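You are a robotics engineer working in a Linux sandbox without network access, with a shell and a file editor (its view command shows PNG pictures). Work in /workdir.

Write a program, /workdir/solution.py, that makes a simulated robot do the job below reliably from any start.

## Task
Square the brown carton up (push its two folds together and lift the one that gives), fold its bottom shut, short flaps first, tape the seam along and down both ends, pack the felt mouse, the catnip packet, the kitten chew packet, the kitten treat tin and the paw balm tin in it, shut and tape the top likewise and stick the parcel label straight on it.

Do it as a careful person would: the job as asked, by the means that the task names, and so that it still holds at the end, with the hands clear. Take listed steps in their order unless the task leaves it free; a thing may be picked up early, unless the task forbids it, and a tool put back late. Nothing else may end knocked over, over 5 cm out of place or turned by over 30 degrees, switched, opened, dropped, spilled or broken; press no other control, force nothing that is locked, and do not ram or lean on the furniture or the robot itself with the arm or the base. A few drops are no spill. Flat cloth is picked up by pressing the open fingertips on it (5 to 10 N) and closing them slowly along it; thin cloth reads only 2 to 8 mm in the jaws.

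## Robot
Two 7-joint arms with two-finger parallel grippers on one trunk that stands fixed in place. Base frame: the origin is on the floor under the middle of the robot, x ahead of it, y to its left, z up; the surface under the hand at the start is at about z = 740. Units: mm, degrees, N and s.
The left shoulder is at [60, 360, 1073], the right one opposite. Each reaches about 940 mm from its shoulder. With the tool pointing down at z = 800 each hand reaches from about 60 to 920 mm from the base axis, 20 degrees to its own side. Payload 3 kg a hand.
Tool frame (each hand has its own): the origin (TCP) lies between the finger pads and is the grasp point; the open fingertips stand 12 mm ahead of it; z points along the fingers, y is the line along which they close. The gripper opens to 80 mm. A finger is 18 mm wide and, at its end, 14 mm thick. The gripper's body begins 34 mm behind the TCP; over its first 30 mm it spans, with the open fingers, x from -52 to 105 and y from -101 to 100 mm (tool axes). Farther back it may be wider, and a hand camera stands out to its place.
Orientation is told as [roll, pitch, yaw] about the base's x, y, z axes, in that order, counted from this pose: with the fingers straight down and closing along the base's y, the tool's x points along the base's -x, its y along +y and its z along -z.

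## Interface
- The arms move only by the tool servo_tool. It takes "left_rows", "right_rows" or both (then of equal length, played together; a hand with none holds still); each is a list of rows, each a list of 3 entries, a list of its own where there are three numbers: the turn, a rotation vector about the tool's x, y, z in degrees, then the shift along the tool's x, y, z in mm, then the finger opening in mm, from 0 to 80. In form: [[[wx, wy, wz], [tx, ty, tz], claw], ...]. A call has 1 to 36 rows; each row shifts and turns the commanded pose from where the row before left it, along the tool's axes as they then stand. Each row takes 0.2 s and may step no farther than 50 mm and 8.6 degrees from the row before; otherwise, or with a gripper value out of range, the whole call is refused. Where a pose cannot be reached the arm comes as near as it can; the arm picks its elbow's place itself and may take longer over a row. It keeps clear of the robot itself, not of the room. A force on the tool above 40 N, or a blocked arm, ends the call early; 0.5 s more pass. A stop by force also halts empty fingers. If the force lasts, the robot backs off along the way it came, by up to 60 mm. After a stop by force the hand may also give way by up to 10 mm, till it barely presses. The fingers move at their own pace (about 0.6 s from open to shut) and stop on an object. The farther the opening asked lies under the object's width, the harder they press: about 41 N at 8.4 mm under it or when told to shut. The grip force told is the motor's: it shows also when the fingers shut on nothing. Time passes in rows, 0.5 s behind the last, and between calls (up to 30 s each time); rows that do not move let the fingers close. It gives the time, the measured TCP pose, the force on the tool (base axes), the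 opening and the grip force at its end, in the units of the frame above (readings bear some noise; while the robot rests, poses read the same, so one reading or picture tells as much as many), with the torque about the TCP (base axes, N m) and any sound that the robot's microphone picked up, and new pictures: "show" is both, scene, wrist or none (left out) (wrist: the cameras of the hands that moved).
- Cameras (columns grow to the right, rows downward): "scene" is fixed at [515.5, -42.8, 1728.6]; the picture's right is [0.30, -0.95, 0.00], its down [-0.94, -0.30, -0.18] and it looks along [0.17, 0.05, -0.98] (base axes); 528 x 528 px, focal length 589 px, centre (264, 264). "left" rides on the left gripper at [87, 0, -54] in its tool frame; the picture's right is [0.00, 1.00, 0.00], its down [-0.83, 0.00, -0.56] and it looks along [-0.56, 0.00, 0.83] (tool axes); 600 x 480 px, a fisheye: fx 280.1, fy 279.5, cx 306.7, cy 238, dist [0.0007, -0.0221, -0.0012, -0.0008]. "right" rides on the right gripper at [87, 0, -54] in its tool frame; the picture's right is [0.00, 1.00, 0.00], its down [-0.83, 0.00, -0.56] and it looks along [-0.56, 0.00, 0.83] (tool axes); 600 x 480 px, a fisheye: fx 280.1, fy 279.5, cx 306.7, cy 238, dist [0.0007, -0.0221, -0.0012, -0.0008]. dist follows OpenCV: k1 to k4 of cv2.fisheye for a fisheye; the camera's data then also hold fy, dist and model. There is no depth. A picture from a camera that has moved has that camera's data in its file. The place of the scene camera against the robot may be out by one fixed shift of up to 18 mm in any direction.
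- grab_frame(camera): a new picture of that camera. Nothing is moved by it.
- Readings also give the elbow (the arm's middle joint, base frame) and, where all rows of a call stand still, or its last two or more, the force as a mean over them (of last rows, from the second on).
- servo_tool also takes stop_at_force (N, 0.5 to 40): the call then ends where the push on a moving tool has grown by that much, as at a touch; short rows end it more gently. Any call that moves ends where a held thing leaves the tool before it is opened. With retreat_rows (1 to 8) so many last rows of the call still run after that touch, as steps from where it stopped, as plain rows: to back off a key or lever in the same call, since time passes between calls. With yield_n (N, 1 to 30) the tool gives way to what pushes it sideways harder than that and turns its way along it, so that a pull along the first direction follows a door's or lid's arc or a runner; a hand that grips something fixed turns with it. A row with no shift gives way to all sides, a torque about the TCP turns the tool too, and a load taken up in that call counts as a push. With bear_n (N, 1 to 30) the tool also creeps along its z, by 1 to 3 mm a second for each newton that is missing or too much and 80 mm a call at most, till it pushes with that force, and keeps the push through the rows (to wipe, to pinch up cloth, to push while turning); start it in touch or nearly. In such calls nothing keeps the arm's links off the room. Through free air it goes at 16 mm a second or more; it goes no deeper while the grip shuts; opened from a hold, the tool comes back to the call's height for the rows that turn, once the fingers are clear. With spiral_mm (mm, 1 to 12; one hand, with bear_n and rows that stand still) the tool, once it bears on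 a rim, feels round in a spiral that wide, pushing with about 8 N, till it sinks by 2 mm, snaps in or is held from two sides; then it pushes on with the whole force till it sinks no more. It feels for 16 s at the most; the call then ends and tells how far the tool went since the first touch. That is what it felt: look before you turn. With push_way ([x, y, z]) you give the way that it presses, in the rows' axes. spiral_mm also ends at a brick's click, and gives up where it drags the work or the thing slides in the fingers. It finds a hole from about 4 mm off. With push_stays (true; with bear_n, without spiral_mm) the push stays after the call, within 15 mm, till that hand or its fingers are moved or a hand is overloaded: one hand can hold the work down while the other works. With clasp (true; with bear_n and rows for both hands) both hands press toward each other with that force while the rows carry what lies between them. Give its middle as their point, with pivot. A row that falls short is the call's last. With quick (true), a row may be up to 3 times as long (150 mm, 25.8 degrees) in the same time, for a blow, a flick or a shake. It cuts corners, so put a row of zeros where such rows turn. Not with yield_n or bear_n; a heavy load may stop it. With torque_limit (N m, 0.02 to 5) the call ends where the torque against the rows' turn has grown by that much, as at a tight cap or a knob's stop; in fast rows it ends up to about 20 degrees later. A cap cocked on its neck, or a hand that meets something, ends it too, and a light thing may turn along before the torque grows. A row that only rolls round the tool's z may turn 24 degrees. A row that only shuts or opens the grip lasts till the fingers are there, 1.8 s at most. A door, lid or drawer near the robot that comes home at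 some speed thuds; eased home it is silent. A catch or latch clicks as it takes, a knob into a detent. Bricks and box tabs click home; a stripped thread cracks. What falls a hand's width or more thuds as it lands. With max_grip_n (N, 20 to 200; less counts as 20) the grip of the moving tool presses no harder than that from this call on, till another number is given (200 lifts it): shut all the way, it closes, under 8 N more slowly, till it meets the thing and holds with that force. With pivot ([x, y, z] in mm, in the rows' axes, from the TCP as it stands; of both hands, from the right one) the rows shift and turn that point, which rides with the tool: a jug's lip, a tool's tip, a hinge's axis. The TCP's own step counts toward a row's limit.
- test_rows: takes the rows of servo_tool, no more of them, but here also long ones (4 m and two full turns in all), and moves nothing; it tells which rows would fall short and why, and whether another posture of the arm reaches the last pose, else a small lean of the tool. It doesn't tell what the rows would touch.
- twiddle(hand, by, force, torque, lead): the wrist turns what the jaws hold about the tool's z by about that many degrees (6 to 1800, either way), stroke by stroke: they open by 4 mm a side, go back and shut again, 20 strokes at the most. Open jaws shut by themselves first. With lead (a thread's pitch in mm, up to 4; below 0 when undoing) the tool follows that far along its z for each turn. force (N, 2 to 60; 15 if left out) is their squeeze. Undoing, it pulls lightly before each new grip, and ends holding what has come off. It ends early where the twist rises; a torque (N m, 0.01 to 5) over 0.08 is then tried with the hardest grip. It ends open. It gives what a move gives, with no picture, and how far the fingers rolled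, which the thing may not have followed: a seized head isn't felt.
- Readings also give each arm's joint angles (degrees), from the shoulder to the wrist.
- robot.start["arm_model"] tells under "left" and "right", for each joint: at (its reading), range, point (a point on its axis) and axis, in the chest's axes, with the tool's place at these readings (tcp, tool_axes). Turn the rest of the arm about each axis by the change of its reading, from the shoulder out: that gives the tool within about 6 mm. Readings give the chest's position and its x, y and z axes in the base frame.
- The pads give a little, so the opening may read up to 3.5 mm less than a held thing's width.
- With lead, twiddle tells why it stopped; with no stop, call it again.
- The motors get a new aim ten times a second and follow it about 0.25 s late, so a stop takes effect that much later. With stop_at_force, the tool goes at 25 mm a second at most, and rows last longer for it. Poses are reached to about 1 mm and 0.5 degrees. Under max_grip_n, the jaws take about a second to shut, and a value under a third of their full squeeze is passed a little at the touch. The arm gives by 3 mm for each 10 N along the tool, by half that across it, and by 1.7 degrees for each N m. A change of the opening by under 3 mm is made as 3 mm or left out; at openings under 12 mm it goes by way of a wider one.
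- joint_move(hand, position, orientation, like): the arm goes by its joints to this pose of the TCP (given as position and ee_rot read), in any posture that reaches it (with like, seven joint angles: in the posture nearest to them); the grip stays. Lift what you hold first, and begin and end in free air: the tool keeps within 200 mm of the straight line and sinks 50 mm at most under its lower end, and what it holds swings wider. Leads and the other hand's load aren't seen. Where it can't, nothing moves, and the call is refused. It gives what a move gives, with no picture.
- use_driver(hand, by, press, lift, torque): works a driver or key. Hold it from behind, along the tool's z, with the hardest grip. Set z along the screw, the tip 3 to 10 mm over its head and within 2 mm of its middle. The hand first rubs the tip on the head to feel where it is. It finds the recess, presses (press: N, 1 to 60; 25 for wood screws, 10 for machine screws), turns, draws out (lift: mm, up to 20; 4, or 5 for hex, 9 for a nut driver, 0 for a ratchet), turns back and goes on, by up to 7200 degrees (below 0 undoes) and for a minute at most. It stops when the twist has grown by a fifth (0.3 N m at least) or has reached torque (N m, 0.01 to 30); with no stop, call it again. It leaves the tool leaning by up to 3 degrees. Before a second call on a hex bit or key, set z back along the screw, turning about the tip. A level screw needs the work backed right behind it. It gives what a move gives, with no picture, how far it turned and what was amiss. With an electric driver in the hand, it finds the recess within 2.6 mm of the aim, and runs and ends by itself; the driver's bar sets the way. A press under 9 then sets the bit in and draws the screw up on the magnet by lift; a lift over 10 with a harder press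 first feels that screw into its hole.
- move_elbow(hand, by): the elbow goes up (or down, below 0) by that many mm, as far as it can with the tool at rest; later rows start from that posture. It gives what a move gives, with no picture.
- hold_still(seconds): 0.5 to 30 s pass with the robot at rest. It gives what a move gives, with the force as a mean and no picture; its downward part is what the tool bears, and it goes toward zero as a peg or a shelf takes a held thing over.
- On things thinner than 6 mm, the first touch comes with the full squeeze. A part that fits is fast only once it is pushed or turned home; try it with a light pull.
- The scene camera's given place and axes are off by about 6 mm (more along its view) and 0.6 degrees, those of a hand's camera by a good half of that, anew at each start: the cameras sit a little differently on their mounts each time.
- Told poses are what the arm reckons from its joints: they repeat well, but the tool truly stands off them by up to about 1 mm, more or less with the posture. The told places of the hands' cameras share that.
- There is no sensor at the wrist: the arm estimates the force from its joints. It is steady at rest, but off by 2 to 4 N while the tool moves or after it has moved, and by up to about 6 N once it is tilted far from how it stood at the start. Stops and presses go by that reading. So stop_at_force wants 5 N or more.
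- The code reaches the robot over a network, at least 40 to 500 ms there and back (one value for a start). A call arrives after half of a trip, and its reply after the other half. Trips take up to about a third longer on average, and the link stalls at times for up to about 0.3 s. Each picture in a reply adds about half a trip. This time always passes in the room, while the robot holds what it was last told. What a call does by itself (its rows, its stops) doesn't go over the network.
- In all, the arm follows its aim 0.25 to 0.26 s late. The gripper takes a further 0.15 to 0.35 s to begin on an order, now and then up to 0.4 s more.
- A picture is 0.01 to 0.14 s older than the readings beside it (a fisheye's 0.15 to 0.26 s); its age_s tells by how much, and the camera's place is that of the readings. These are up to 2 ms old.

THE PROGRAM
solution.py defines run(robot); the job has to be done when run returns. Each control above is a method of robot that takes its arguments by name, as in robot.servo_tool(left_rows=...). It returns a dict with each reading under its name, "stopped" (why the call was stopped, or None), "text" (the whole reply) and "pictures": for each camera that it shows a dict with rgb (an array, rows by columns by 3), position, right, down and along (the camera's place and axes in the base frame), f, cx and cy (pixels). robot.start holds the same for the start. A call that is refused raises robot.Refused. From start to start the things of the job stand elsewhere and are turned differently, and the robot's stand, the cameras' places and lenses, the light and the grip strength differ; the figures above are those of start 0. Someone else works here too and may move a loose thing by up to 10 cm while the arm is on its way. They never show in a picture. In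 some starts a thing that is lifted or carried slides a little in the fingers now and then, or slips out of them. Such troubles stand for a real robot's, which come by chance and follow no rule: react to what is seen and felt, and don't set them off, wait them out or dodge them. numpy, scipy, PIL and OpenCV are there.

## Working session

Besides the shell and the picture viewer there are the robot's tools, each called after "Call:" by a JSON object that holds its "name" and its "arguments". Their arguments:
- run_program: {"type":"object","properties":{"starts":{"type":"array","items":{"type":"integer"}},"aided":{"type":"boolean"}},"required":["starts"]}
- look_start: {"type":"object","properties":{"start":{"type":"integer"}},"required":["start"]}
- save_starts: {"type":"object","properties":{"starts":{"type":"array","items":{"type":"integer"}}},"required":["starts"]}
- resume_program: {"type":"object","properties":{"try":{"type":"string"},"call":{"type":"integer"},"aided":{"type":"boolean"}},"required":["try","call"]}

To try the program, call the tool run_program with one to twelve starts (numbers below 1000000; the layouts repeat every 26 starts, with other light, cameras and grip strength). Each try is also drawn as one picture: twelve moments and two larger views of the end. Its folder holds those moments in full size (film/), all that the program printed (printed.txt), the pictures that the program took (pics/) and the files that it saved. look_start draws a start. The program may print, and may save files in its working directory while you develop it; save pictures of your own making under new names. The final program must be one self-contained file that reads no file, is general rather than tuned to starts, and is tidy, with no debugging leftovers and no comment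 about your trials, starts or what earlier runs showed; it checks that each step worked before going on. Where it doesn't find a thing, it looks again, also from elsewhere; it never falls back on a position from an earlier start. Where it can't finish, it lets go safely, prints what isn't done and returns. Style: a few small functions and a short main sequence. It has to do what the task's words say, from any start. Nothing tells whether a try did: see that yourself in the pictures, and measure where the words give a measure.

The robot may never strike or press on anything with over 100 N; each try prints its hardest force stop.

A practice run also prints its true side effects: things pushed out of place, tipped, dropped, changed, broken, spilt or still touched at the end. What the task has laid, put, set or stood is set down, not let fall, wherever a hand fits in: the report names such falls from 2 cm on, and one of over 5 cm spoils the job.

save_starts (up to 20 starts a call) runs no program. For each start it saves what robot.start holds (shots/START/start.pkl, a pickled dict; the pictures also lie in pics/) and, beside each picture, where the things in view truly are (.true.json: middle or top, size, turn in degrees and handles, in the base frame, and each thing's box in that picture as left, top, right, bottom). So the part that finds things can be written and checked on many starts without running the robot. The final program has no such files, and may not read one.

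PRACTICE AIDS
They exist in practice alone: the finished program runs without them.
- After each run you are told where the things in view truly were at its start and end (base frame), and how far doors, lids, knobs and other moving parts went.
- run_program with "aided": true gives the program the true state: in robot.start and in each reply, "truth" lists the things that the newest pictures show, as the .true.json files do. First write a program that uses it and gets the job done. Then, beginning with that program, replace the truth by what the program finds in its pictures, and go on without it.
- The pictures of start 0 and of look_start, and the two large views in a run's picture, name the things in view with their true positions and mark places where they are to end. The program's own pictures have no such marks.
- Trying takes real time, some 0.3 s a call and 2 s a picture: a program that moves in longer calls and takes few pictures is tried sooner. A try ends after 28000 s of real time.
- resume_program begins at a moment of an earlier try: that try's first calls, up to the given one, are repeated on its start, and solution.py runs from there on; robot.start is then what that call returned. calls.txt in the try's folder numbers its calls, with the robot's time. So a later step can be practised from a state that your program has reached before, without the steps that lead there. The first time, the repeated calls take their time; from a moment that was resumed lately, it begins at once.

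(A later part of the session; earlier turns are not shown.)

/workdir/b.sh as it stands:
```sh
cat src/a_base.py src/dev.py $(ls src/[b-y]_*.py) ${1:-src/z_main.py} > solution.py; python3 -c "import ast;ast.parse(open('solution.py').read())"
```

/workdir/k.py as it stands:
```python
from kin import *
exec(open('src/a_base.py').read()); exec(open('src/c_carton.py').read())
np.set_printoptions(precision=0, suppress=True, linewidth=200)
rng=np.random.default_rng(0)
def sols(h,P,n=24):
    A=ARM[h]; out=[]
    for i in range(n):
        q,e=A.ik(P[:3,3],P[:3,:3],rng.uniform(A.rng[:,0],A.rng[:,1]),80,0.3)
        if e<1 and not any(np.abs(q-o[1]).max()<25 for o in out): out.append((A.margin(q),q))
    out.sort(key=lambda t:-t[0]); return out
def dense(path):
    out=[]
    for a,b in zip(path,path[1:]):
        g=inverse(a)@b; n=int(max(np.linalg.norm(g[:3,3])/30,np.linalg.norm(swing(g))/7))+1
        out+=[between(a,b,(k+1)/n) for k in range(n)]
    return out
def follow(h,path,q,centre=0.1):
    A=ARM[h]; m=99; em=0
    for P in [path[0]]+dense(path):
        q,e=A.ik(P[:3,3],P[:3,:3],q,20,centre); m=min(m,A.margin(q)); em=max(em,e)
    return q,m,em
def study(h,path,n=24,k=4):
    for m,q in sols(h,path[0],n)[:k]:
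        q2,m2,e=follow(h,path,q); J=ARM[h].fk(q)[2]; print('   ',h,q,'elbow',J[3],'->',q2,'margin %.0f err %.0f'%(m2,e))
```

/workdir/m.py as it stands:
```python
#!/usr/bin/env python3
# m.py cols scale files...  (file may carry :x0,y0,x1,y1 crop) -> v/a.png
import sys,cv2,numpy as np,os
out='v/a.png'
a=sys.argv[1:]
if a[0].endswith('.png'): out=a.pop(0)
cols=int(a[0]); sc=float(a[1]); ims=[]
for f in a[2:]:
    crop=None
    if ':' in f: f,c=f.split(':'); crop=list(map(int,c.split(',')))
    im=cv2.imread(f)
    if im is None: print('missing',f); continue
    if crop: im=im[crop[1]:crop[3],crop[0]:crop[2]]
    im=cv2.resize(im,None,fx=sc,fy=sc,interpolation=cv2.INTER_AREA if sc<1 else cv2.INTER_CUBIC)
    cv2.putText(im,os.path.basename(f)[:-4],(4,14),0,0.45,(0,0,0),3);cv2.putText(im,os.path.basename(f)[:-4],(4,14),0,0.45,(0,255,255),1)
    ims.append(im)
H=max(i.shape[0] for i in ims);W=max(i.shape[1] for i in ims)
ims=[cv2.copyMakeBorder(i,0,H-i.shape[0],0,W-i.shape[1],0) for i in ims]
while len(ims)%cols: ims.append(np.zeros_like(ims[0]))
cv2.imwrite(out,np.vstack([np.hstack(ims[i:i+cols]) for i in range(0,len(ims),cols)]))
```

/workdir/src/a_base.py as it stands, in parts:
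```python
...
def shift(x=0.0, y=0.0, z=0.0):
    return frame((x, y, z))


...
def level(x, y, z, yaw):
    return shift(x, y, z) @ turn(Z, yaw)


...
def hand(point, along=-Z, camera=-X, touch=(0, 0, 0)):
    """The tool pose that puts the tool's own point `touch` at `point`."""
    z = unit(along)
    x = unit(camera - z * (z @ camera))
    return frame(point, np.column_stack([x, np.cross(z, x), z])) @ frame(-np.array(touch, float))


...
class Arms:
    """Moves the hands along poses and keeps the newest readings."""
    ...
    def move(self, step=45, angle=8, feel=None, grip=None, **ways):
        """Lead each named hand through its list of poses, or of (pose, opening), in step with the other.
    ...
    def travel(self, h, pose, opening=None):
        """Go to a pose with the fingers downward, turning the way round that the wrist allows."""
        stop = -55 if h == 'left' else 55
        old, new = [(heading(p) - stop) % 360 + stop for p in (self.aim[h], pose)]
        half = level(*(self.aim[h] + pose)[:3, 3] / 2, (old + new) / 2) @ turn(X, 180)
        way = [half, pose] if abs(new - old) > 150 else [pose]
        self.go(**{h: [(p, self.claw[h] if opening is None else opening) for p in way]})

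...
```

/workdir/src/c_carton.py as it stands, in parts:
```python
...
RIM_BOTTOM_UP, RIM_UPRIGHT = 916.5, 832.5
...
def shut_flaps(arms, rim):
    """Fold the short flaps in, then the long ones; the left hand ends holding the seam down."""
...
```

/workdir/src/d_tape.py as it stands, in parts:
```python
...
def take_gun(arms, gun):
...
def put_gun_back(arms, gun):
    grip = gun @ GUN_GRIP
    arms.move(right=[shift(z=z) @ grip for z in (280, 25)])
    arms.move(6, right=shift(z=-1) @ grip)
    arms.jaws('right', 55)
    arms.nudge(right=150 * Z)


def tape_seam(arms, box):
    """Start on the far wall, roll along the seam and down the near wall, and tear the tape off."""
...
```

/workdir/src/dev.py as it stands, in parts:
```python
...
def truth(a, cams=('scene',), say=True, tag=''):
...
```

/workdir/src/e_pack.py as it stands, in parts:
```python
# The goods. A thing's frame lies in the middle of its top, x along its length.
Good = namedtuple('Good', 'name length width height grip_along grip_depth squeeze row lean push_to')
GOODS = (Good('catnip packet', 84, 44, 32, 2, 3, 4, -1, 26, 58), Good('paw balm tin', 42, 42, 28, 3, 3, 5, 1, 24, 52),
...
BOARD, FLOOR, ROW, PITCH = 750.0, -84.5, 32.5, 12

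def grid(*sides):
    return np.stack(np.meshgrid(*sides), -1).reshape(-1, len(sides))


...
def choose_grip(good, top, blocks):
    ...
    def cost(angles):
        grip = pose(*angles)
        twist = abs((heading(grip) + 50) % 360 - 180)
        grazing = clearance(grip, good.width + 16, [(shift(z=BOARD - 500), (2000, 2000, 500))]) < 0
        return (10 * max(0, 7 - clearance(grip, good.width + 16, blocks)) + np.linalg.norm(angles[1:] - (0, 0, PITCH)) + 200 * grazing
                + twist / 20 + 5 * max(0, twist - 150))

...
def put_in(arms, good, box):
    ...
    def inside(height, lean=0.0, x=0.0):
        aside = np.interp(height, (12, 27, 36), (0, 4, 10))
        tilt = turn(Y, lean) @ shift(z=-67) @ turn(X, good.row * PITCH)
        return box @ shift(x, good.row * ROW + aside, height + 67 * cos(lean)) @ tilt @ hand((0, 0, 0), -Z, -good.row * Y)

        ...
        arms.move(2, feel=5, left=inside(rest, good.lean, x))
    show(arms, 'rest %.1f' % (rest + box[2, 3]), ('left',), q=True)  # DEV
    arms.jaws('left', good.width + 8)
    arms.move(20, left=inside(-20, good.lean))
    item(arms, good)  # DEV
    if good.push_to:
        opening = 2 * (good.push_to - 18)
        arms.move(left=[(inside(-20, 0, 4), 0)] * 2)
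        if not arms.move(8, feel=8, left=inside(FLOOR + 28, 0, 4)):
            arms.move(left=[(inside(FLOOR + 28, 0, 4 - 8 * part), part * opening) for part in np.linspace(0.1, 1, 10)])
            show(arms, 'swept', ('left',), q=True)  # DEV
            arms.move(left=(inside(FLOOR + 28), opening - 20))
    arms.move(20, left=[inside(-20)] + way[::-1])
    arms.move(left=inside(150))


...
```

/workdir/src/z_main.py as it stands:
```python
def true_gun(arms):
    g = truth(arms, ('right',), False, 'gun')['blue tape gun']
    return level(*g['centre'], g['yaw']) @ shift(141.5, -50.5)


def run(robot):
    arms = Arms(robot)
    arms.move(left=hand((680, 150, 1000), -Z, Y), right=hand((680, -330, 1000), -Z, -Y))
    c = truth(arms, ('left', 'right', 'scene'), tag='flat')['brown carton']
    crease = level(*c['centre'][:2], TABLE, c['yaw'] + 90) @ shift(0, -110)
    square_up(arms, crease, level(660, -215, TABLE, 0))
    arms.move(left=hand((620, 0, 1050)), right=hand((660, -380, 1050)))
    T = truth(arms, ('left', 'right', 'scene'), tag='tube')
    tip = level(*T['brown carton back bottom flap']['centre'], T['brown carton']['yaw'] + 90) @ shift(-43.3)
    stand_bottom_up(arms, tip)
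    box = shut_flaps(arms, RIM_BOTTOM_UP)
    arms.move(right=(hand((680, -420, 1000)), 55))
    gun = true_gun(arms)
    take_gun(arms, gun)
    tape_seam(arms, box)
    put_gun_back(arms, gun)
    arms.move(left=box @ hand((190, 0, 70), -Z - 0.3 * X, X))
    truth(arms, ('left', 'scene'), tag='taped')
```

Call:
{"name": "resume_program", "arguments": {"try": "051_start104", "call": 144, "aided": true}}

```text
start 104: the program ran to its end; ended at 572 s after 101 calls; force stops 0; side effects: none; picture: runs/057_start104/film.png
truly, at the start (base frame, mm): brown carton middle [666.0, -18.0, 742.0], turned -90.0 degrees; felt mouse middle [661.0, 173.0, 762.0], turned 0.0 degrees; brown carton inside top [627.0, -18.0, 828.0], turned -90.0 degrees; catnip packet middle [836.0, 313.0, 766.0], turned -88.0 degrees; kitten chew packet middle [752.0, 315.0, 767.0], turned -93.0 degrees; kitten treat tin middle [836.0, 193.0, 771.0], turned -90.0 degrees; paw balm tin middle [756.0, 215.0, 764.0], turned -90.0 degrees; parcel label middle [583.0, 297.0, 825.0], turned -90.0 degrees; label feeder middle [609.0, 297.0, 787.0], turned -90.0 degrees; goods board middle [700.0, 255.0, 745.0], turned -90.0 degrees; brown carton back bottom flap middle [576.0, -188.0, 752.0], turned to 0.0 degrees (shut 90.0, open 0.0); brown carton front bottom flap middle [577.0, -18.0, 742.0], turned to 0.0 degrees (shut 90.0, open 0.0); brown carton left bottom flap middle [581.0, 7.0, 749.0], turned to 0.0 degrees (shut 90.0, open 0.0); brown carton back wall middle [665.0, -188.0, 752.0], turned to 178.0 degrees (shut 90.0, open 0.0); brown carton left wall middle [666.0, 7.0, 749.0], turned to 2.0 degrees (shut 90.0, open 0.0); tea towel middle [450.0, 702.0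, 882.0], its own corners [[283.0, 815.0, 880.0], [285.0, 811.0, 882.0], [292.0, 812.0, 883.0], [296.0, 812.0, 886.0]], 27% lying open
truly, at the end (base frame, mm): brown carton middle [578.0, -210.0, 787.0], turned 164.0 degrees; felt mouse middle [627.0, -140.0, 759.0], turned 3.0 degrees; brown carton inside top [602.0, -126.0, 748.0], turned 164.0 degrees; catnip packet middle [511.0, -139.0, 763.0], turned -106.0 degrees; kitten chew packet middle [608.0, -85.0, 761.0], turned 78.0 degrees; kitten treat tin middle [590.0, -162.0, 774.0], turned -170.0 degrees; paw balm tin middle [537.0, -64.0, 761.0], turned 41.0 degrees; parcel label middle [583.0, 297.0, 825.0], turned -90.0 degrees; brown carton front top flap middle [578.0, -211.0, 876.0], turned to -1.4 degrees (shut 90.0, open 0.0); brown carton back top flap middle [625.0, -21.0, 871.0], turned to -29.6 degrees (shut 90.0, open 0.0); brown carton right top flap middle [492.0, -95.0, 872.0], turned to 0.5 degrees (shut 90.0, open 0.0); brown carton left top flap middle [707.0, -156.0, 872.0], turned to -0.4 degrees (shut 90.0, open 0.0); brown carton back wall middle [619.0, -41.0, 787.0], turned to 92.3 degrees (shut 90.0, open 0.0); brown carton left wall middle [706.0, -156.0, 787.0], turned to 87.7 degrees (shut 90.0, open 0.0); brown carton right wall middle [491.0, -95.0, 787.0], turned to 87.7 degrees (shut 90.0, open 0.0); brown carton back bottom flap middle [608.0, -83.0, 742.0], turned to 90.0 degrees (shut 90.0, open 0.0)
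truly, parts that move: brown carton back bottom flap turns from 90 (shut) to 0 (open) degrees: 0 at the start, 0 to 90.1 on the way, 90 at the end; brown carton front bottom flap turns from 90 (shut) to 0 (open) degrees: 0 at the start, 0 to 90.1 on the way, 90 at the end; brown carton left bottom flap turns from 90 (shut) to 0 (open) degrees: 0 at the start, 0 to 89.8 on the way, 89.7 at the end; brown carton back wall turns from 90 (shut) to 0 (open) degrees: 178 at the start, 92.3 to 178 on the way, 92.3 at the end; brown carton left wall turns from 90 (shut) to 0 (open) degrees: 2 at the start, 2 to 87.7 on the way, 87.7 at the end; brown carton right top flap turns from 90 (shut) to 0 (open) degrees: 0.5 at the start, 0.5 to 0.5 on the way, 0.5 at the end; brown carton back top flap turns from 90 (shut) to 0 (open) degrees: -30 at the start, -30 to -29.6 on the way, -29.6 at the end; brown carton front top flap turns from 90 (shut) to 0 (open) degrees: 0.5 at the start, -1.4 to 0.5 on the way, -1.4 at the end
 0.2 -0.5] w41 q[ 47  35  -7  80  -7  70 118]
rest 779.4 #34 t=433 l[576.4 -81.8 779.1] F[-1.8 -1.2  0.4] w41 q[ 44  66  -6  55   4  86 111]
    paw balm tin ([570.0, -75.0, 761.0], 46.0, 0) ([575.0, -209.0, 787.0], 164.0)
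swept #40 t=444 l[599.8 -87.6 776.2] F[ 0.8 -2.5 -1.8] w68 q[ 59  55 -22  82   9  52 114]
  TRUE box #44 BBF:90 BTF:-30 BW:92 C[576, -209, 787] y164 t90 FTF:-1 LTF:-0 LW:88 RBF:90 RTF:0 RW:88
    box [ 596.  -124.5  787. ] -16.0
   choice [180 -30  -7 -10]
felt mouse [671. 173. 769.] heading 151 lean 12 clear 10.0
24.5 10.2
picked #50 t=463 l[671.2 172.8 769.3] F[-0.4 -0.1 -0.8] w24 q[ 29  46 -11  97  -1  46  -9]
over #53 t=470 l[ 589.5 -146.3  983.1] F[ 1.  -0.6 -2.1] w23 q[ 33  35  12  83   5  57 -67]
   early touch
rest 772.0 #55 t=480 l[ 561.5 -147.8  796. ] F[-1.4 -1.2  0.5] w23 q[ 32  63  15  60   7  75 -66]
    felt mouse ([603.0, -141.0, 757.0], -87.0, 98) ([579.0, -207.0, 787.0], 165.0)
  TRUE box #63 BTF:-30 BW:92 C[580, -206, 787] y165 t90 FBF:90 FTF:-1 LTF:-0 LW:88 RTF:0 RW:88
    box [ 598.5 -121.   787. ] -15.0
   choice [180   0  14  12]
kitten chew packet [752.3 320.  781. ] heading 90 lean 18 clear 8.5
52.1 20.5
picked #69 t=506 l[752.6 319.8 781.7] F[-2.2 -1.1 -0.9] w52 q[ -2  56   4  73   9  66 -96]
over #72 t=515 l[610.6 -81.  982.4] F[ 0.2 -0.9 -1.4] w52 q[ 54  37 -18  79  -1  70 114]
rest 779.0 #75 t=526 l[610.3 -91.2 790.3] F[-0.9 -1.8 -0.7] w52 q[ 56  55 -19  79   6  54 115]
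    kitten chew packet ([610.0, -83.0, 767.0], 79.0, 10) ([578.0, -210.0, 787.0], 164.0)
  TRUE box #81 BBF:90 BTF:-30 BW:92 C[578, -210, 787] y164 t90 FTF:-1 LTF:-0 LW:88 RTF:0 RW:88
    box [ 598.5 -125.5  787. ] -16.0
   choice [225   0   0  12]
kitten treat tin [833.9 195.1 789. ] heading 135 lean 12 clear 70.4
49.3 20.4
picked #87 t=546 l[833.2 194.9 789.1] F[-1.5 -1.7 -0.6] w49 q[ 11  61   1  67   9  42 -40]
over #90 t=552 l[ 592.4 -147.1  982.2] F[-2.1 -2.4 -2.2] w49 q[ 28  37  18  82   1  57 -64]
   early touch
rest 787.0 #92 t=561 l[ 591.4 -157.3  807.3] F[-0.3 -1.9 -0.9] w49 q[ 30  53  16  82  -3  41 -65]
    kitten treat tin ([590.0, -162.0, 774.0], -170.0, 32) ([578.0, -210.0, 787.0], 164.0)
  TRUE box #98 BTF:-30 BW:92 C[578, -210, 787] y164 t90 FBF:90 FTF:-1 LTF:-0 LW:88 RTF:0 RW:88
    box [ 598.5 -125.5  787. ] -16.0
catnip packet [-80.4 -37.1 -69.5] -106.0 0
paw balm tin [-76.1  42.2 -71.5] 41.0 0
felt mouse [ 31.4  -6.1 -73.5] 3.0 11
kitten chew packet [ -2.   41.5 -71.5] 78.0 0
kitten treat tin [  1.9 -37.4 -58.5] -170.0 32
```

```bash
cd /workdir && head -12 runs/057_start104/printed.txt; ls runs/057_start104/pics | grep png | tr '\n' ' '; cd runs/057_start104/pics; f=($(ls *left.png)); cd /workdir; ./m.py 3 0.9 $(for i in 5 7 8 10 11 15; do echo runs/057_start104/pics/${f[$i]}; done)
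```

```text
   choice [180   0   0  12]
catnip packet [835.9 315.  779. ] heading 92 lean 12 clear 13.3
43.1 11.5
picked #7 t=366 l[835.7 314.7 779.4] F[ 0.  -1.8  0.1] w43 q[ -8  66  15  59  -2  56 -89]
over #10 t=372 l[ 587.4 -145.1  983.5] F[-0.4 -1.6 -0.8] w43 q[ 22  37  25  84  -5  56 -60]
   early touch
rest 783.7 #12 t=382 l[ 556.8 -148.1  797.7] F[-2.  -0.1 -0.3] w43 q[ 26  65  25  60  -2  76 -61]
    catnip packet ([547.0, -147.0, 763.0], -105.0, 0) ([576.0, -207.0, 787.0], 165.0)
swept #18 t=394 l[ 582.3 -154.3  775.9] F[ 0.4 -1.3 -1.9] w80 q[ 26  56  21  83 -10  38 -60]
  TRUE box #22 BTF:-30 BW:92 C[576, -205, 787] y165 t90 FBF:90 FTF:0 LBF:90 LTF:0 LW:88 RTF:0 RW:88
    box [ 595. -120.  787.] -15.0
   choice [210   0   0  12]
190_left.png 204_left.png 211_left.png 213_left.png 228_left.png 235_left.png 238_left.png 251_left.png 256_left.png 258_left.png 272_left.png 276_left.png 278_left.png 291_left.png 294_left.png 296_left.png 297_scene.png 
```

View /workdir/v/a.png

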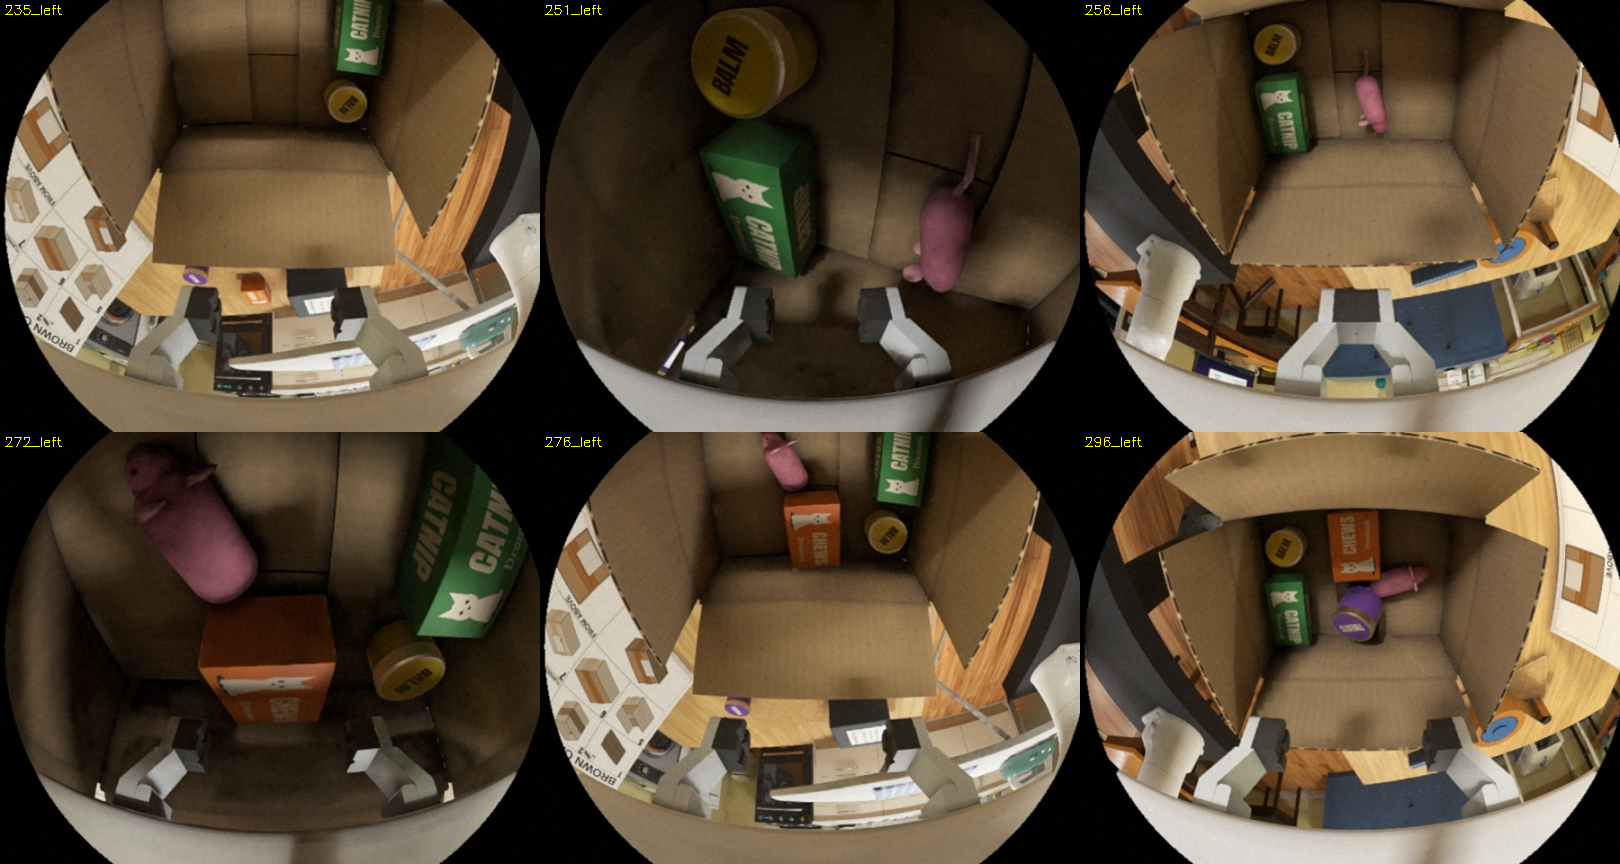

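```bash
cd /workdir && python3 - <<'E'
s=open('src/e_pack.py').read()
s=s.replace(s[s.index("Good = namedtuple"):s.index("def grid")],'''Good = namedtuple('Good', 'name length width height grip_along grip_depth squeeze row pitch lean push_to')
GOODS = (Good('catnip packet', 84, 44, 32, 6, 3, 4, -1, 0, 26, 58), Good('paw balm tin', 42, 42, 28, 3, 3, 5, 1, 14, 24, 54),
         Good('felt mouse', 62, 28, 25, 0, 6, 8, -1, 0, 24, 34), Good('kitten chew packet', 74, 50, 34, 5, 3, 4, 1, 14, 0, 0),
         Good('kitten treat tin', 50, 50, 42, 3, 3, 5, -1, 8, 0, 0))
BOARD, FLOOR = 750.0, -84.5


''')
s=s.replace("good.row * PITCH","good.row * good.pitch").replace("good.row * ROW + aside","good.row * (22.5 + 0.85 * good.pitch) + aside").replace("(0, 0, PITCH)","(0, 0, good.pitch)")
open('src/e_pack.py','w').write(s)
E
sh b.sh t_main.py
```

```text
(no output)
```

Call:
{"name": "resume_program", "arguments": {"try": "051_start104", "call": 144, "aided": true}}

```text
start 104: the program ran to its end; ended at 583 s after 106 calls; force stops 0; side effects: none; picture: runs/058_start104/film.png
truly, at the start (base frame, mm): brown carton middle [666.0, -18.0, 742.0], turned -90.0 degrees; felt mouse middle [661.0, 173.0, 762.0], turned 0.0 degrees; brown carton inside top [627.0, -18.0, 828.0], turned -90.0 degrees; catnip packet middle [836.0, 313.0, 766.0], turned -88.0 degrees; kitten chew packet middle [752.0, 315.0, 767.0], turned -93.0 degrees; kitten treat tin middle [836.0, 193.0, 771.0], turned -90.0 degrees; paw balm tin middle [756.0, 215.0, 764.0], turned -90.0 degrees; parcel label middle [583.0, 297.0, 825.0], turned -90.0 degrees; label feeder middle [609.0, 297.0, 787.0], turned -90.0 degrees; goods board middle [700.0, 255.0, 745.0], turned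 -90.0 degrees; brown carton back bottom flap middle [576.0, -188.0, 752.0], turned to 0.0 degrees (shut 90.0, open 0.0); brown carton front bottom flap middle [577.0, -18.0, 742.0], turned to 0.0 degrees (shut 90.0, open 0.0); brown carton left bottom flap middle [581.0, 7.0, 749.0], turned to 0.0 degrees (shut 90.0, open 0.0); brown carton back wall middle [665.0, -188.0, 752.0], turned to 178.0 degrees (shut 90.0, open 0.0); brown carton left wall middle [666.0, 7.0, 749.0], turned to 2.0 degrees (shut 90.0, open 0.0); tea towel middle [450.0, 702.0, 882.0], its own corners [[283.0, 815.0, 880.0], [285.0, 811.0, 882.0], [292.0, 812.0, 883.0], [296.0, 812.0, 886.0]], 27% lying open
truly, at the end (base frame, mm): brown carton middle [576.0, -216.0, 787.0], turned 163.0 degrees; felt mouse middle [544.0, -141.0, 759.0], turned -92.0 degrees; brown carton inside top [601.0, -133.0, 748.0], turned 163.0 degrees; catnip packet middle [508.0, -133.0, 763.0], turned -106.0 degrees; kitten chew packet middle [609.0, -88.0, 761.0], turned 76.0 degrees; kitten treat tin middle [593.0, -163.0, 766.0], turned -152.0 degrees; paw balm tin middle [536.0, -68.0, 761.0], turned 41.0 degrees; parcel label middle [583.0, 297.0, 825.0], turned -90.0 degrees; brown carton front top flap middle [576.0, -217.0, 876.0], turned to -1.5 degrees (shut 90.0, open 0.0); brown carton back top flap middle [626.0, -27.0, 871.0], turned to -29.6 degrees (shut 90.0, open 0.0); brown carton left top flap middle [706.0, -164.0, 872.0], turned to -0.4 degrees (shut 90.0, open 0.0); brown carton right top flap middle [491.0, -100.0, 872.0], turned to -0.2 degrees (shut 90.0, open 0.0); brown carton back wall middle [620.0, -48.0, 787.0], turned to 92.3 degrees (shut 90.0, open 0.0); brown carton left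 wall middle [705.0, -164.0, 787.0], turned to 87.7 degrees (shut 90.0, open 0.0); brown carton right wall middle [491.0, -100.0, 787.0], turned to 87.7 degrees (shut 90.0, open 0.0); brown carton back bottom flap middle [608.0, -89.0, 742.0], turned to 90.0 degrees (shut 90.0, open 0.0)
truly, parts that move: brown carton back bottom flap turns from 90 (shut) to 0 (open) degrees: 0 at the start, 0 to 90.1 on the way, 90 at the end; brown carton front bottom flap turns from 90 (shut) to 0 (open) degrees: 0 at the start, 0 to 90.1 on the way, 90 at the end; brown carton left bottom flap turns from 90 (shut) to 0 (open) degrees: 0 at the start, 0 to 89.9 on the way, 89.8 at the end; brown carton back wall turns from 90 (shut) to 0 (open) degrees: 178 at the start, 92.3 to 178 on the way, 92.3 at the end; brown carton left wall turns from 90 (shut) to 0 (open) degrees: 2 at the start, 2 to 87.7 on the way, 87.7 at the end; brown carton right top flap turns from 90 (shut) to 0 (open) degrees: 0.5 at the start, -1.2 to 0.5 on the way, -0.2 at the end; brown carton back top flap turns from 90 (shut) to 0 (open) degrees: -30 at the start, -30 to -29.6 on the way, -29.6 at the end; brown carton front top flap turns from 90 (shut) to 0 (open) degrees: 0.5 at the start, -1.5 to 0.5 on the way, -1.5 at the end
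1 NOTE the left forearm leant on something, up to 11 N
swept #41 t=447 l[599.3 -89.6 775.4] F[-1.8 -2.3 -1.3] w72 q[ 60  56 -23  80   9  53 115]
   #42 NOTE the left forearm leant on something, up to 5 N
   #43 NOTE the left forearm leant on something, up to 5 N
  TRUE box #45 BBF:90 BTF:-30 BW:92 C[574, -213, 787] y164 t90 FTF:-1 LTF:-0 LW:88 RBF:90 RTF:-0 RW:88
    box [ 595.  -128.5  787. ] -16.0
   choice [180 -20   0 -20]
felt mouse [671. 173. 769.] heading 160 lean 20 clear 6.8
22.0 8.4
picked #51 t=465 l[670.9 172.5 768.8] F[-1.3  0.   1.8] w22 q[25 52 -9 84  7 65 -7]
over #54 t=471 l[ 592.2 -140.9  982.1] F[-0.2 -0.3  0.9] w22 q[ 37  38   9  76  -6  66 -60]
rest 772.0 #57 t=484 l[ 562.1 -142.7  772.7] F[-1.9 -1.6  1.1] w22 q[ 37  71  11  47   0  84 -63]
    felt mouse ([553.0, -139.0, 759.0], -88.0, 0) ([575.0, -212.0, 787.0], 164.0)
swept #63 t=495 l[ 584.6 -149.3  776.6] F[-0.2 -0.3 -0.8] w32 q[ 39  56   7  78  -8  47 -58]
  TRUE box #67 BTF:-30 BW:92 C[575, -212, 787] y164 t90 FBF:90 FTF:-1 LTF:-0 LW:88 RTF:-0 RW:88
    box [ 595.5 -127.5  787. ] -16.0
   choice [180   0  14  12]
kitten chew packet [752.3 320.  781. ] heading 90 lean 18 clear 8.5
51.8 20.3
picked #73 t=515 l[751.8 320.1 781.5] F[ 0.  -2.1  0.1] w52 q[ -1  56   2  73  10  66 -96]
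over #76 t=524 l[607.3 -84.4 983.1] F[-1.3  0.4 -1.9] w52 q[ 56  38 -20  78  -1  72 114]
rest 779.0 #79 t=535 l[609.5 -96.3 784.5] F[-1.8 -0.8  1.6] w51 q[ 57  57 -20  77   5  55 115]
    kitten chew packet ([609.0, -88.0, 761.0], 76.0, 0) ([576.0, -216.0, 787.0], 163.0)
  TRUE box #85 BBF:90 BTF:-30 BW:92 C[576, -216, 787] y163 t90 FTF:-2 LTF:-0 LW:88 RTF:-0 RW:88
    box [ 598. -132.  787.] -17.0
   choice [225   0   0  12]
kitten treat tin [833.9 195.1 789. ] heading 135 lean 12 clear 70.4
49.3 20.2
picked #91 t=554 l[833.3 195.1 789.1] F[-1.4 -2.2 -0.4] w49 q[ 10  61   1  67   9  42 -40]
over #94 t=561 l[ 591.5 -150.7  981.2] F[-0.6 -1.3 -2.6] w49 q[ 31  38  16  79  -3  60 -63]
rest 787.0 #97 t=572 l[ 593.9 -161.6  786.2] F[-2.1 -2.1 -1.7] w49 q[ 33  56  14  77  -6  44 -62]
    kitten treat tin ([593.0, -163.0, 766.0], -152.0, 4) ([576.0, -216.0, 787.0], 163.0)
  TRUE box #103 BTF:-30 BW:92 C[576, -216, 787] y163 t90 FBF:90 FTF:-2 LTF:-0 LW:88 RTF:-0 RW:88
    box [ 598. -132.  787.] -17.0
catnip packet [-85.8 -27.3 -69.5] -106.0 0
paw balm tin [-78.   43.1 -71.5] 41.0 0
felt mouse [-49.  -24.4 -73.5] -92.0 0
kitten chew packet [ -2.3  45.3 -71.5] 76.0 0
kitten treat tin [  4.3 -31.1 -66.5] -152.0 4
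```

```bash
cd /workdir && grep -n "leant" runs/057_start104/printed.txt runs/058_start104/printed.txt; tail -5 runs/058_start104/calls.txt; grep -n "" runs/058_start104/printed.txt | sed -n 1,22p
```

```text
runs/058_start104/printed.txt:18:   #40 NOTE the left forearm leant on something, up to 9 N
runs/058_start104/printed.txt:19:   #41 NOTE the left forearm leant on something, up to 11 N
runs/058_start104/printed.txt:21:   #42 NOTE the left forearm leant on something, up to 5 N
runs/058_start104/printed.txt:22:   #43 NOTE the left forearm leant on something, up to 5 N
246 579.4 s servo_tool
247 579.8 s grab_frame
248 581.2 s servo_tool
249 581.6 s grab_frame
250 582.3 s grab_frame
1:   choice [180   0   0   0]
2:catnip packet [835.8 319.  779. ] heading 92 lean 0 clear 13.8
3:43.1 11.2
4:picked #7 t=366 l[835.1 318.5 778.4] F[-0.6 -3.3 -0.9] w43 q[ -2  66  10  57 -10  57 -81]
5:over #10 t=372 l[ 591.6 -136.9  982.3] F[-0.3 -0.6 -0.3] w43 q[ 27  39  22  77 -15  66 -54]
6:rest 783.7 #13 t=384 l[ 560.4 -137.7  783.4] F[-1.3 -1.2 -0.6] w43 q[ 32  72  21  47  -8  87 -60]
7:    catnip packet ([549.0, -141.0, 763.0], -104.0, 0) ([575.0, -208.0, 787.0], 165.0)
8:swept #19 t=395 l[ 584.7 -144.5  775.5] F[-0.8 -1.7 -2.1] w80 q[ 32  56  16  79 -18  48 -52]
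9:  TRUE box #23 BTF:-30 BW:92 C[575, -208, 787] y165 t90 FBF:90 FTF:0 LBF:90 LTF:0 LW:88 RTF:0 RW:88
10:    box [ 594.  -123.5  787. ] -15.0
11:   choice [210   0   0  12]
12:paw balm tin [754.5 217.6 775. ] heading 120 lean 12 clear 11.5
13:40.9 20.4
14:picked #29 t=415 l[754.8 218.2 776.2] F[-0.5 -0.8  1.5] w41 q[  0  50  12  93   1  31 -54]
15:over #32 t=423 l[606.4 -81.  983.1] F[-1.3 -0.7 -3.4] w41 q[ 49  37  -9  78  -8  73 119]
16:rest 779.4 #35 t=434 l[576.9 -84.2 778.6] F[-2.3 -1.6 -0.6] w41 q[ 46  67  -9  52   5  88 111]
17:    paw balm tin ([570.0, -77.0, 761.0], 45.0, 0) ([574.0, -213.0, 787.0], 164.0)
18:   #40 NOTE the left forearm leant on something, up to 9 N
19:   #41 NOTE the left forearm leant on something, up to 11 N
20:swept #41 t=447 l[599.3 -89.6 775.4] F[-1.8 -2.3 -1.3] w72 q[ 60  56 -23  80   9  53 115]
21:   #42 NOTE the left forearm leant on something, up to 5 N
22:   #43 NOTE the left forearm leant on something, up to 5 N
```

```bash
cd /workdir && sed -i "s/3, 3, 5, 1, 14, 24, 54/3, 3, 5, 1, 12, 24, 54/; s/5, 3, 4, 1, 14, 0, 0/5, 3, 4, 1, 12, 0, 0/; s/FLOOR + 28/FLOOR + 29/g" src/e_pack.py && cp t_main.py t_pack.py && cat > t_main.py <<'E'
def run(robot):
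    arms = Arms(robot)
    box = shut_flaps(arms, RIM_UPRIGHT)
    arms.move(right=(hand((680, -420, 1000)), 55))
    gun = level(745, -450, 779, 16) @ shift(141.5, -50.5)
    T = truth(arms, ('right',), False, 'gun'); print(T.get('blue tape gun'))
    take_gun(arms, gun)
    tape_seam(arms, box)
    put_gun_back(arms, gun)
    arms.move(left=box @ hand((120, -10, 60), -Z, X))
    truth(arms, ('left', 'scene'), tag='taped')
    arms.travel('left', box @ hand((-110, -10, 60), -Z, -X))
    truth(arms, ('left', 'scene'), tag='taped')
E
sh b.sh t_main.py
```

```text
(no output)
```

Call:
{"name": "resume_program", "arguments": {"try": "058_start104", "call": 250, "aided": true}}

```text
start 104: the program crashed; ended at 676 s after 38 calls; force stops 0; side effects: gift back top is still touched; gift front top is still touched; gift gun is still touched; picture: runs/059_start104/film.png
truly, at the start (base frame, mm): brown carton middle [666.0, -18.0, 742.0], turned -90.0 degrees; felt mouse middle [661.0, 173.0, 762.0], turned 0.0 degrees; brown carton inside top [627.0, -18.0, 828.0], turned -90.0 degrees; catnip packet middle [836.0, 313.0, 766.0], turned -88.0 degrees; kitten chew packet middle [752.0, 315.0, 767.0], turned -93.0 degrees; kitten treat tin middle [836.0, 193.0, 771.0], turned -90.0 degrees; paw balm tin middle [756.0, 215.0, 764.0], turned -90.0 degrees; parcel label middle [583.0, 297.0, 825.0], turned -90.0 degrees; label feeder middle [609.0, 297.0, 787.0], turned -90.0 degrees; goods board middle [700.0, 255.0, 745.0], turned -90.0 degrees; brown carton back bottom flap middle [576.0, -188.0, 752.0], turned to 0.0 degrees (shut 90.0, open 0.0); brown carton front bottom flap middle [577.0, -18.0, 742.0], turned to 0.0 degrees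 (shut 90.0, open 0.0); brown carton left bottom flap middle [581.0, 7.0, 749.0], turned to 0.0 degrees (shut 90.0, open 0.0); brown carton back wall middle [665.0, -188.0, 752.0], turned to 178.0 degrees (shut 90.0, open 0.0); brown carton left wall middle [666.0, 7.0, 749.0], turned to 2.0 degrees (shut 90.0, open 0.0); tea towel middle [450.0, 702.0, 882.0], its own corners [[283.0, 815.0, 880.0], [285.0, 811.0, 882.0], [292.0, 812.0, 883.0], [296.0, 812.0, 886.0]], 27% lying open
truly, at the end (base frame, mm): brown carton middle [580.0, -219.0, 787.0], turned 165.0 degrees; kitten chew packet middle [608.0, -90.0, 760.0], turned 78.0 degrees; kitten treat tin middle [594.0, -165.0, 766.0], turned -151.0 degrees; parcel label middle [583.0, 297.0, 825.0], turned -90.0 degrees; brown carton right top flap middle [532.0, -115.0, 829.0], turned to 89.7 degrees (shut 90.0, open 0.0); brown carton right wall middle [490.0, -106.0, 787.0], turned to 87.7 degrees (shut 90.0, open 0.0); blue tape gun middle [869.0, -202.0, 923.0], turned 162.0 degrees; brown carton back top flap middle [606.0, -91.0, 833.0], turned to 90.0 degrees (shut 90.0, open 0.0); brown carton front top flap middle [590.0, -177.0, 833.0], turned to 90.0 degrees (shut 90.0, open 0.0); brown carton right bottom flap middle [532.0, -115.0, 745.0], turned to 89.7 degrees (shut 90.0, open 0.0); brown carton back wall middle [617.0, -49.0, 787.0], turned to 92.3 degrees (shut 90.0, open 0.0); brown carton left top flap middle [664.0, -153.0, 829.0], turned to 89.7 degrees (shut 90.0, open 0.0); brown carton left bottom flap middle [664.0, -153.0, 745.0], turned to 89.7 degrees (shut 90.0, open 0.0); brown carton left wall middle [707.0, -162.0, 787.0], turned to 87.7 degrees (shut 90.0, open 0.0); carton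 leaflet middle [997.0, -78.0, 873.0], turned -93.0 degrees; tape gun board middle [745.0, -449.0, 745.0], turned -76.0 degrees
truly, parts that move: brown carton back bottom flap turns from 90 (shut) to 0 (open) degrees: 0 at the start, 0 to 90.1 on the way, 90 at the end; brown carton front bottom flap turns from 90 (shut) to 0 (open) degrees: 0 at the start, 0 to 90.1 on the way, 90 at the end; brown carton left bottom flap turns from 90 (shut) to 0 (open) degrees: 0 at the start, 0 to 89.9 on the way, 89.7 at the end; brown carton back wall turns from 90 (shut) to 0 (open) degrees: 178 at the start, 92.3 to 178 on the way, 92.3 at the end; brown carton left wall turns from 90 (shut) to 0 (open) degrees: 2 at the start, 2 to 87.7 on the way, 87.7 at the end; brown carton right top flap turns from 90 (shut) to 0 (open) degrees: 0.5 at the start, -0.2 to 91.2 on the way, 89.7 at the end; brown carton back top flap turns from 90 (shut) to 0 (open) degrees: -30 at the start, -30 to 90.3 on the way, 90 at the end; brown carton front top flap turns from 90 (shut) to 0 (open) degrees: 0.5 at the start, -1.5 to 90.3 on the way, 90 at the end
  TRUE box #2 BTF:-30 BW:92 C[576, -216, 787] y163 t90 FTF:-2 LTF:-0 LW:88 RBF:90 RTF:-0 RW:88
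    box [ 598. -132.  787.] -17.0
  TRUE box #7 BTF:-30 BW:92 C[576, -219, 787] y164 t90 FTF:-2 LTF:-0 LW:88 RTF:56 RW:88
    box [ 597.5 -134.5  787. ] -16.0
short #9 t=607 l[ 613.9  189.3 1013.2] F[-1.1 -1.2 -1.8] w0 q[ 11   9   6 116  -1  55 -90] r[ 640.2 -146.6  966.4] F[ 0.3 -0.5  0.9] w0 q[ -8  21  31 110 -14  53 103]
  TRUE box #13 BTF:-30 BW:92 C[578, -217, 787] y164 t90 FTF:-1 LTF:56 LW:88 RBF:90 RTF:56 RW:88
    box [ 598.5 -132.5  787. ] -16.0
  TRUE held #16 BTF:-30 BW:92 C[578, -217, 787] y164 t90 FBF:90 FTF:-1 LBF:90 LTF:91 RBF:90 RTF:91
    box [ 598.5 -132.5  787. ] -16.0
  TRUE N80 #21 BTF:-30 BW:92 C[578, -217, 787] y164 t90 FBF:90 FTF:77 LBF:90 LTF:89 LW:88 RTF:88
  TRUE N #23 BTF:-30 BW:92 C[578, -218, 787] y164 t90 FBF:90 FTF:38 LBF:90 LTF:89 LW:88 RTF:83
    box [ 599. -134.  787.] -16.0
  TRUE N90 #25 BTF:-30 BW:92 C[579, -217, 787] y165 t90 FBF:90 FTF:90 LBF:90 LTF:90 LW:88 RTF:90
    box [ 599.  -132.5  787. ] -15.0
shut #28 t=650 l[ 519.1 -112.8  847.1] F[-2.6 -1.4  9. ] w50 r[ 677.4 -188.   849.6] F[ 1.1  0.9 11.7] w0
  TRUE shut #30 BTF:90 BW:92 C[580, -219, 787] y165 t90 FBF:90 FTF:90 LTF:90 RBF:90 RTF:90 RW:88
    box [ 598.5 -134.   787. ] -15.0
None
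   #38 NOTE right hand out of reach, approached as far as the arm can: row 24 (row 24: joint 7 at its end (1 is at the shoulder); short by 20.0 mm and 4.0 degrees)
Traceback (most recent call last):
  File "solution.py", line 573, in run
    tape_seam(arms, box)
    ~~~~~~~~~^^^^^^^^^^^
  File "solution.py", line 440, in tape_seam
    to((150, 90, 0), (150, 10, -46), (138, -42, -46), step=40)
    ~~^^^^^^^^^^^^^^^^^^^^^^^^^^^^^^^^^^^^^^^^^^^^^^^^^^^^^^^^
  File "solution.py", line 436, in to
    arms.move(step, right=[roller(*key) for key in keys])
    ~~~~~~~~~^^^^^^^^^^^^^^^^^^^^^^^^^^^^^^^^^^^^^^^^^^^^
  File "solution.py", line 135, in move
    raise Trouble(reply['stopped'] or 'a pose was out of reach')
<run_path>.Trouble: a pose was out of reach
```

```bash
cd /workdir && cat k9.py; grep -n "roller" runs/049_start104/printed.txt | cut -c1-200
```

```text
from k import *
exec(open('src/d_tape.py').read())
end=113.6
def roller(box,x,z,p): return box @ shift(x, 0, CARD / 2 + z) @ turn(Y, 90 - p) @ turn(X, 90) @ GUN_GRIP
def best(h,P,q):
    A=ARM[h]; q,e=A.ik(P[:3,3],P[:3,:3],q,80,0.3); return A.margin(q) if e<1 else -e, q
for rim in (916.5,832.5):
  print(rim)
  for x,y,yaw in [(578,-115,-18),(600,-115,-18),(600,-115,-26),(620,-115,-26),(600,-80,-26),(620,-80,-26),(620,-80,-34),(620,-60,-20),(640,-60,-28),(600,-115,-34)]:
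    b=level(x,y,rim,yaw)
    f=best('right',roller(b,138,-42,-46),[-12,60,18,60,73,72,108]); n=best('right',roller(b,-133,-45,52),[-6,-37,58,165,155,60,-15])
    A=ARM['left']; P=b@hand((0,22,-55),-Z,-Y); q,e=A.ik(P[:3,3],P[:3,:3],[40,40,0,95,0,45,100],40)
    print(x,y,yaw,'far %.0f'%f[0],f[1],'near %.0f'%n[0],n[1],'left',q,round(e))
2:  roller (138, -42, -46) [141.4   1.  -43.9] F [ 0.8  0.7 -2.4] [-0.45, -0.07, 0.03] w 22.0  [-12  60  18  60  73  72 109]
3:  roller (125.6, -42, -46) [127.1   0.5 -41.6] F [-0.4  0.9 -2.2] [-0.38, -0.22, -0.07] w 22.0  [-12  57  18  66  74  71 108]
4:  roller (122.6, -42, -46) [126.    0.6 -42.9] F [ 2.7  0.7 -2.4] [-0.45, -0.48, -0.12] w 22.0  [-12  56  18  67  74  71 107]
5:  roller (119.6, -42, -46) [125.    0.1 -44.2] F [ 4.3  1.  -1.8] [-0.56, -0.59, -0.19] w 22.0 heard: rip [-13  56  18  68  74  70 106]
6:  roller (119.6, -12, -46) [124.1  -0.2 -13.6] F [ 3.1  0.6 -2.4] [-0.67, -0.52, -0.25] w 22.3  [-13  53  18  69  74  71 108]
7:  roller (105.6, 10.5, 0) [106.5   0.8  12.9] F [0.3 0.4 4.7] [-0.23, 0.16, -0.05] w 22.0 heard: rip [-17  16  25 110  89  58  57]
8:  roller (32, 10.5, 0) [34.2 -0.2 13.6] F [1.3 1.9 8. ] [-0.42, 0.27, 0.13] w 22.0 heard: rip [-17   5  26 124  96  59  53]
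11:  roller (-108.6, 10.5, 5) [-107.5    0.3   13.3] F [1.4 2.  8.9] [-0.5, 0.18, 0.05] w 22.0 heard: rip, rip, rip, rip [-11 -21  30 148 112  60  47]
12:  roller (-120.6, -2, 52) [-116.3    2.     2.9] F [-2.   2.7  4.7] [-0.45, -0.66, 0.01] w 23.2  [  0 -44  52 169 155  55  -6]
13:  roller (-117.6, -12, 52) [-112.7    2.3   -6.6] F [-0.7  3.3  6.7] [-0.73, -0.78, 0.05] w 24.5  [ -2 -43  54 169 156  58  -8]
14:  roller (-117.6, -30, 52) [-111.9    2.6  -23.6] F [-0.5  1.9  6.4] [-0.73, -1.02, 0.25] w 27.0 heard: rip [ -4 -40  56 170 159  60 -12]
15:  roller (-117.6, -45, 52) [-111.3    3.   -37.1] F [-1.4  2.3  6.5] [-0.68, -1.08, 0.08] w 29.1  [ -6 -37  58 170 160  62 -15]
16:  roller (-168.6, 90, 25) [-166.5    2.2   90.2] F [ 1.7  1.  -4.2] [-0.15, 0.2, 0.23] w 23.2 heard: rip, snap [ 50 -40  -5 154 122  22  24]
```

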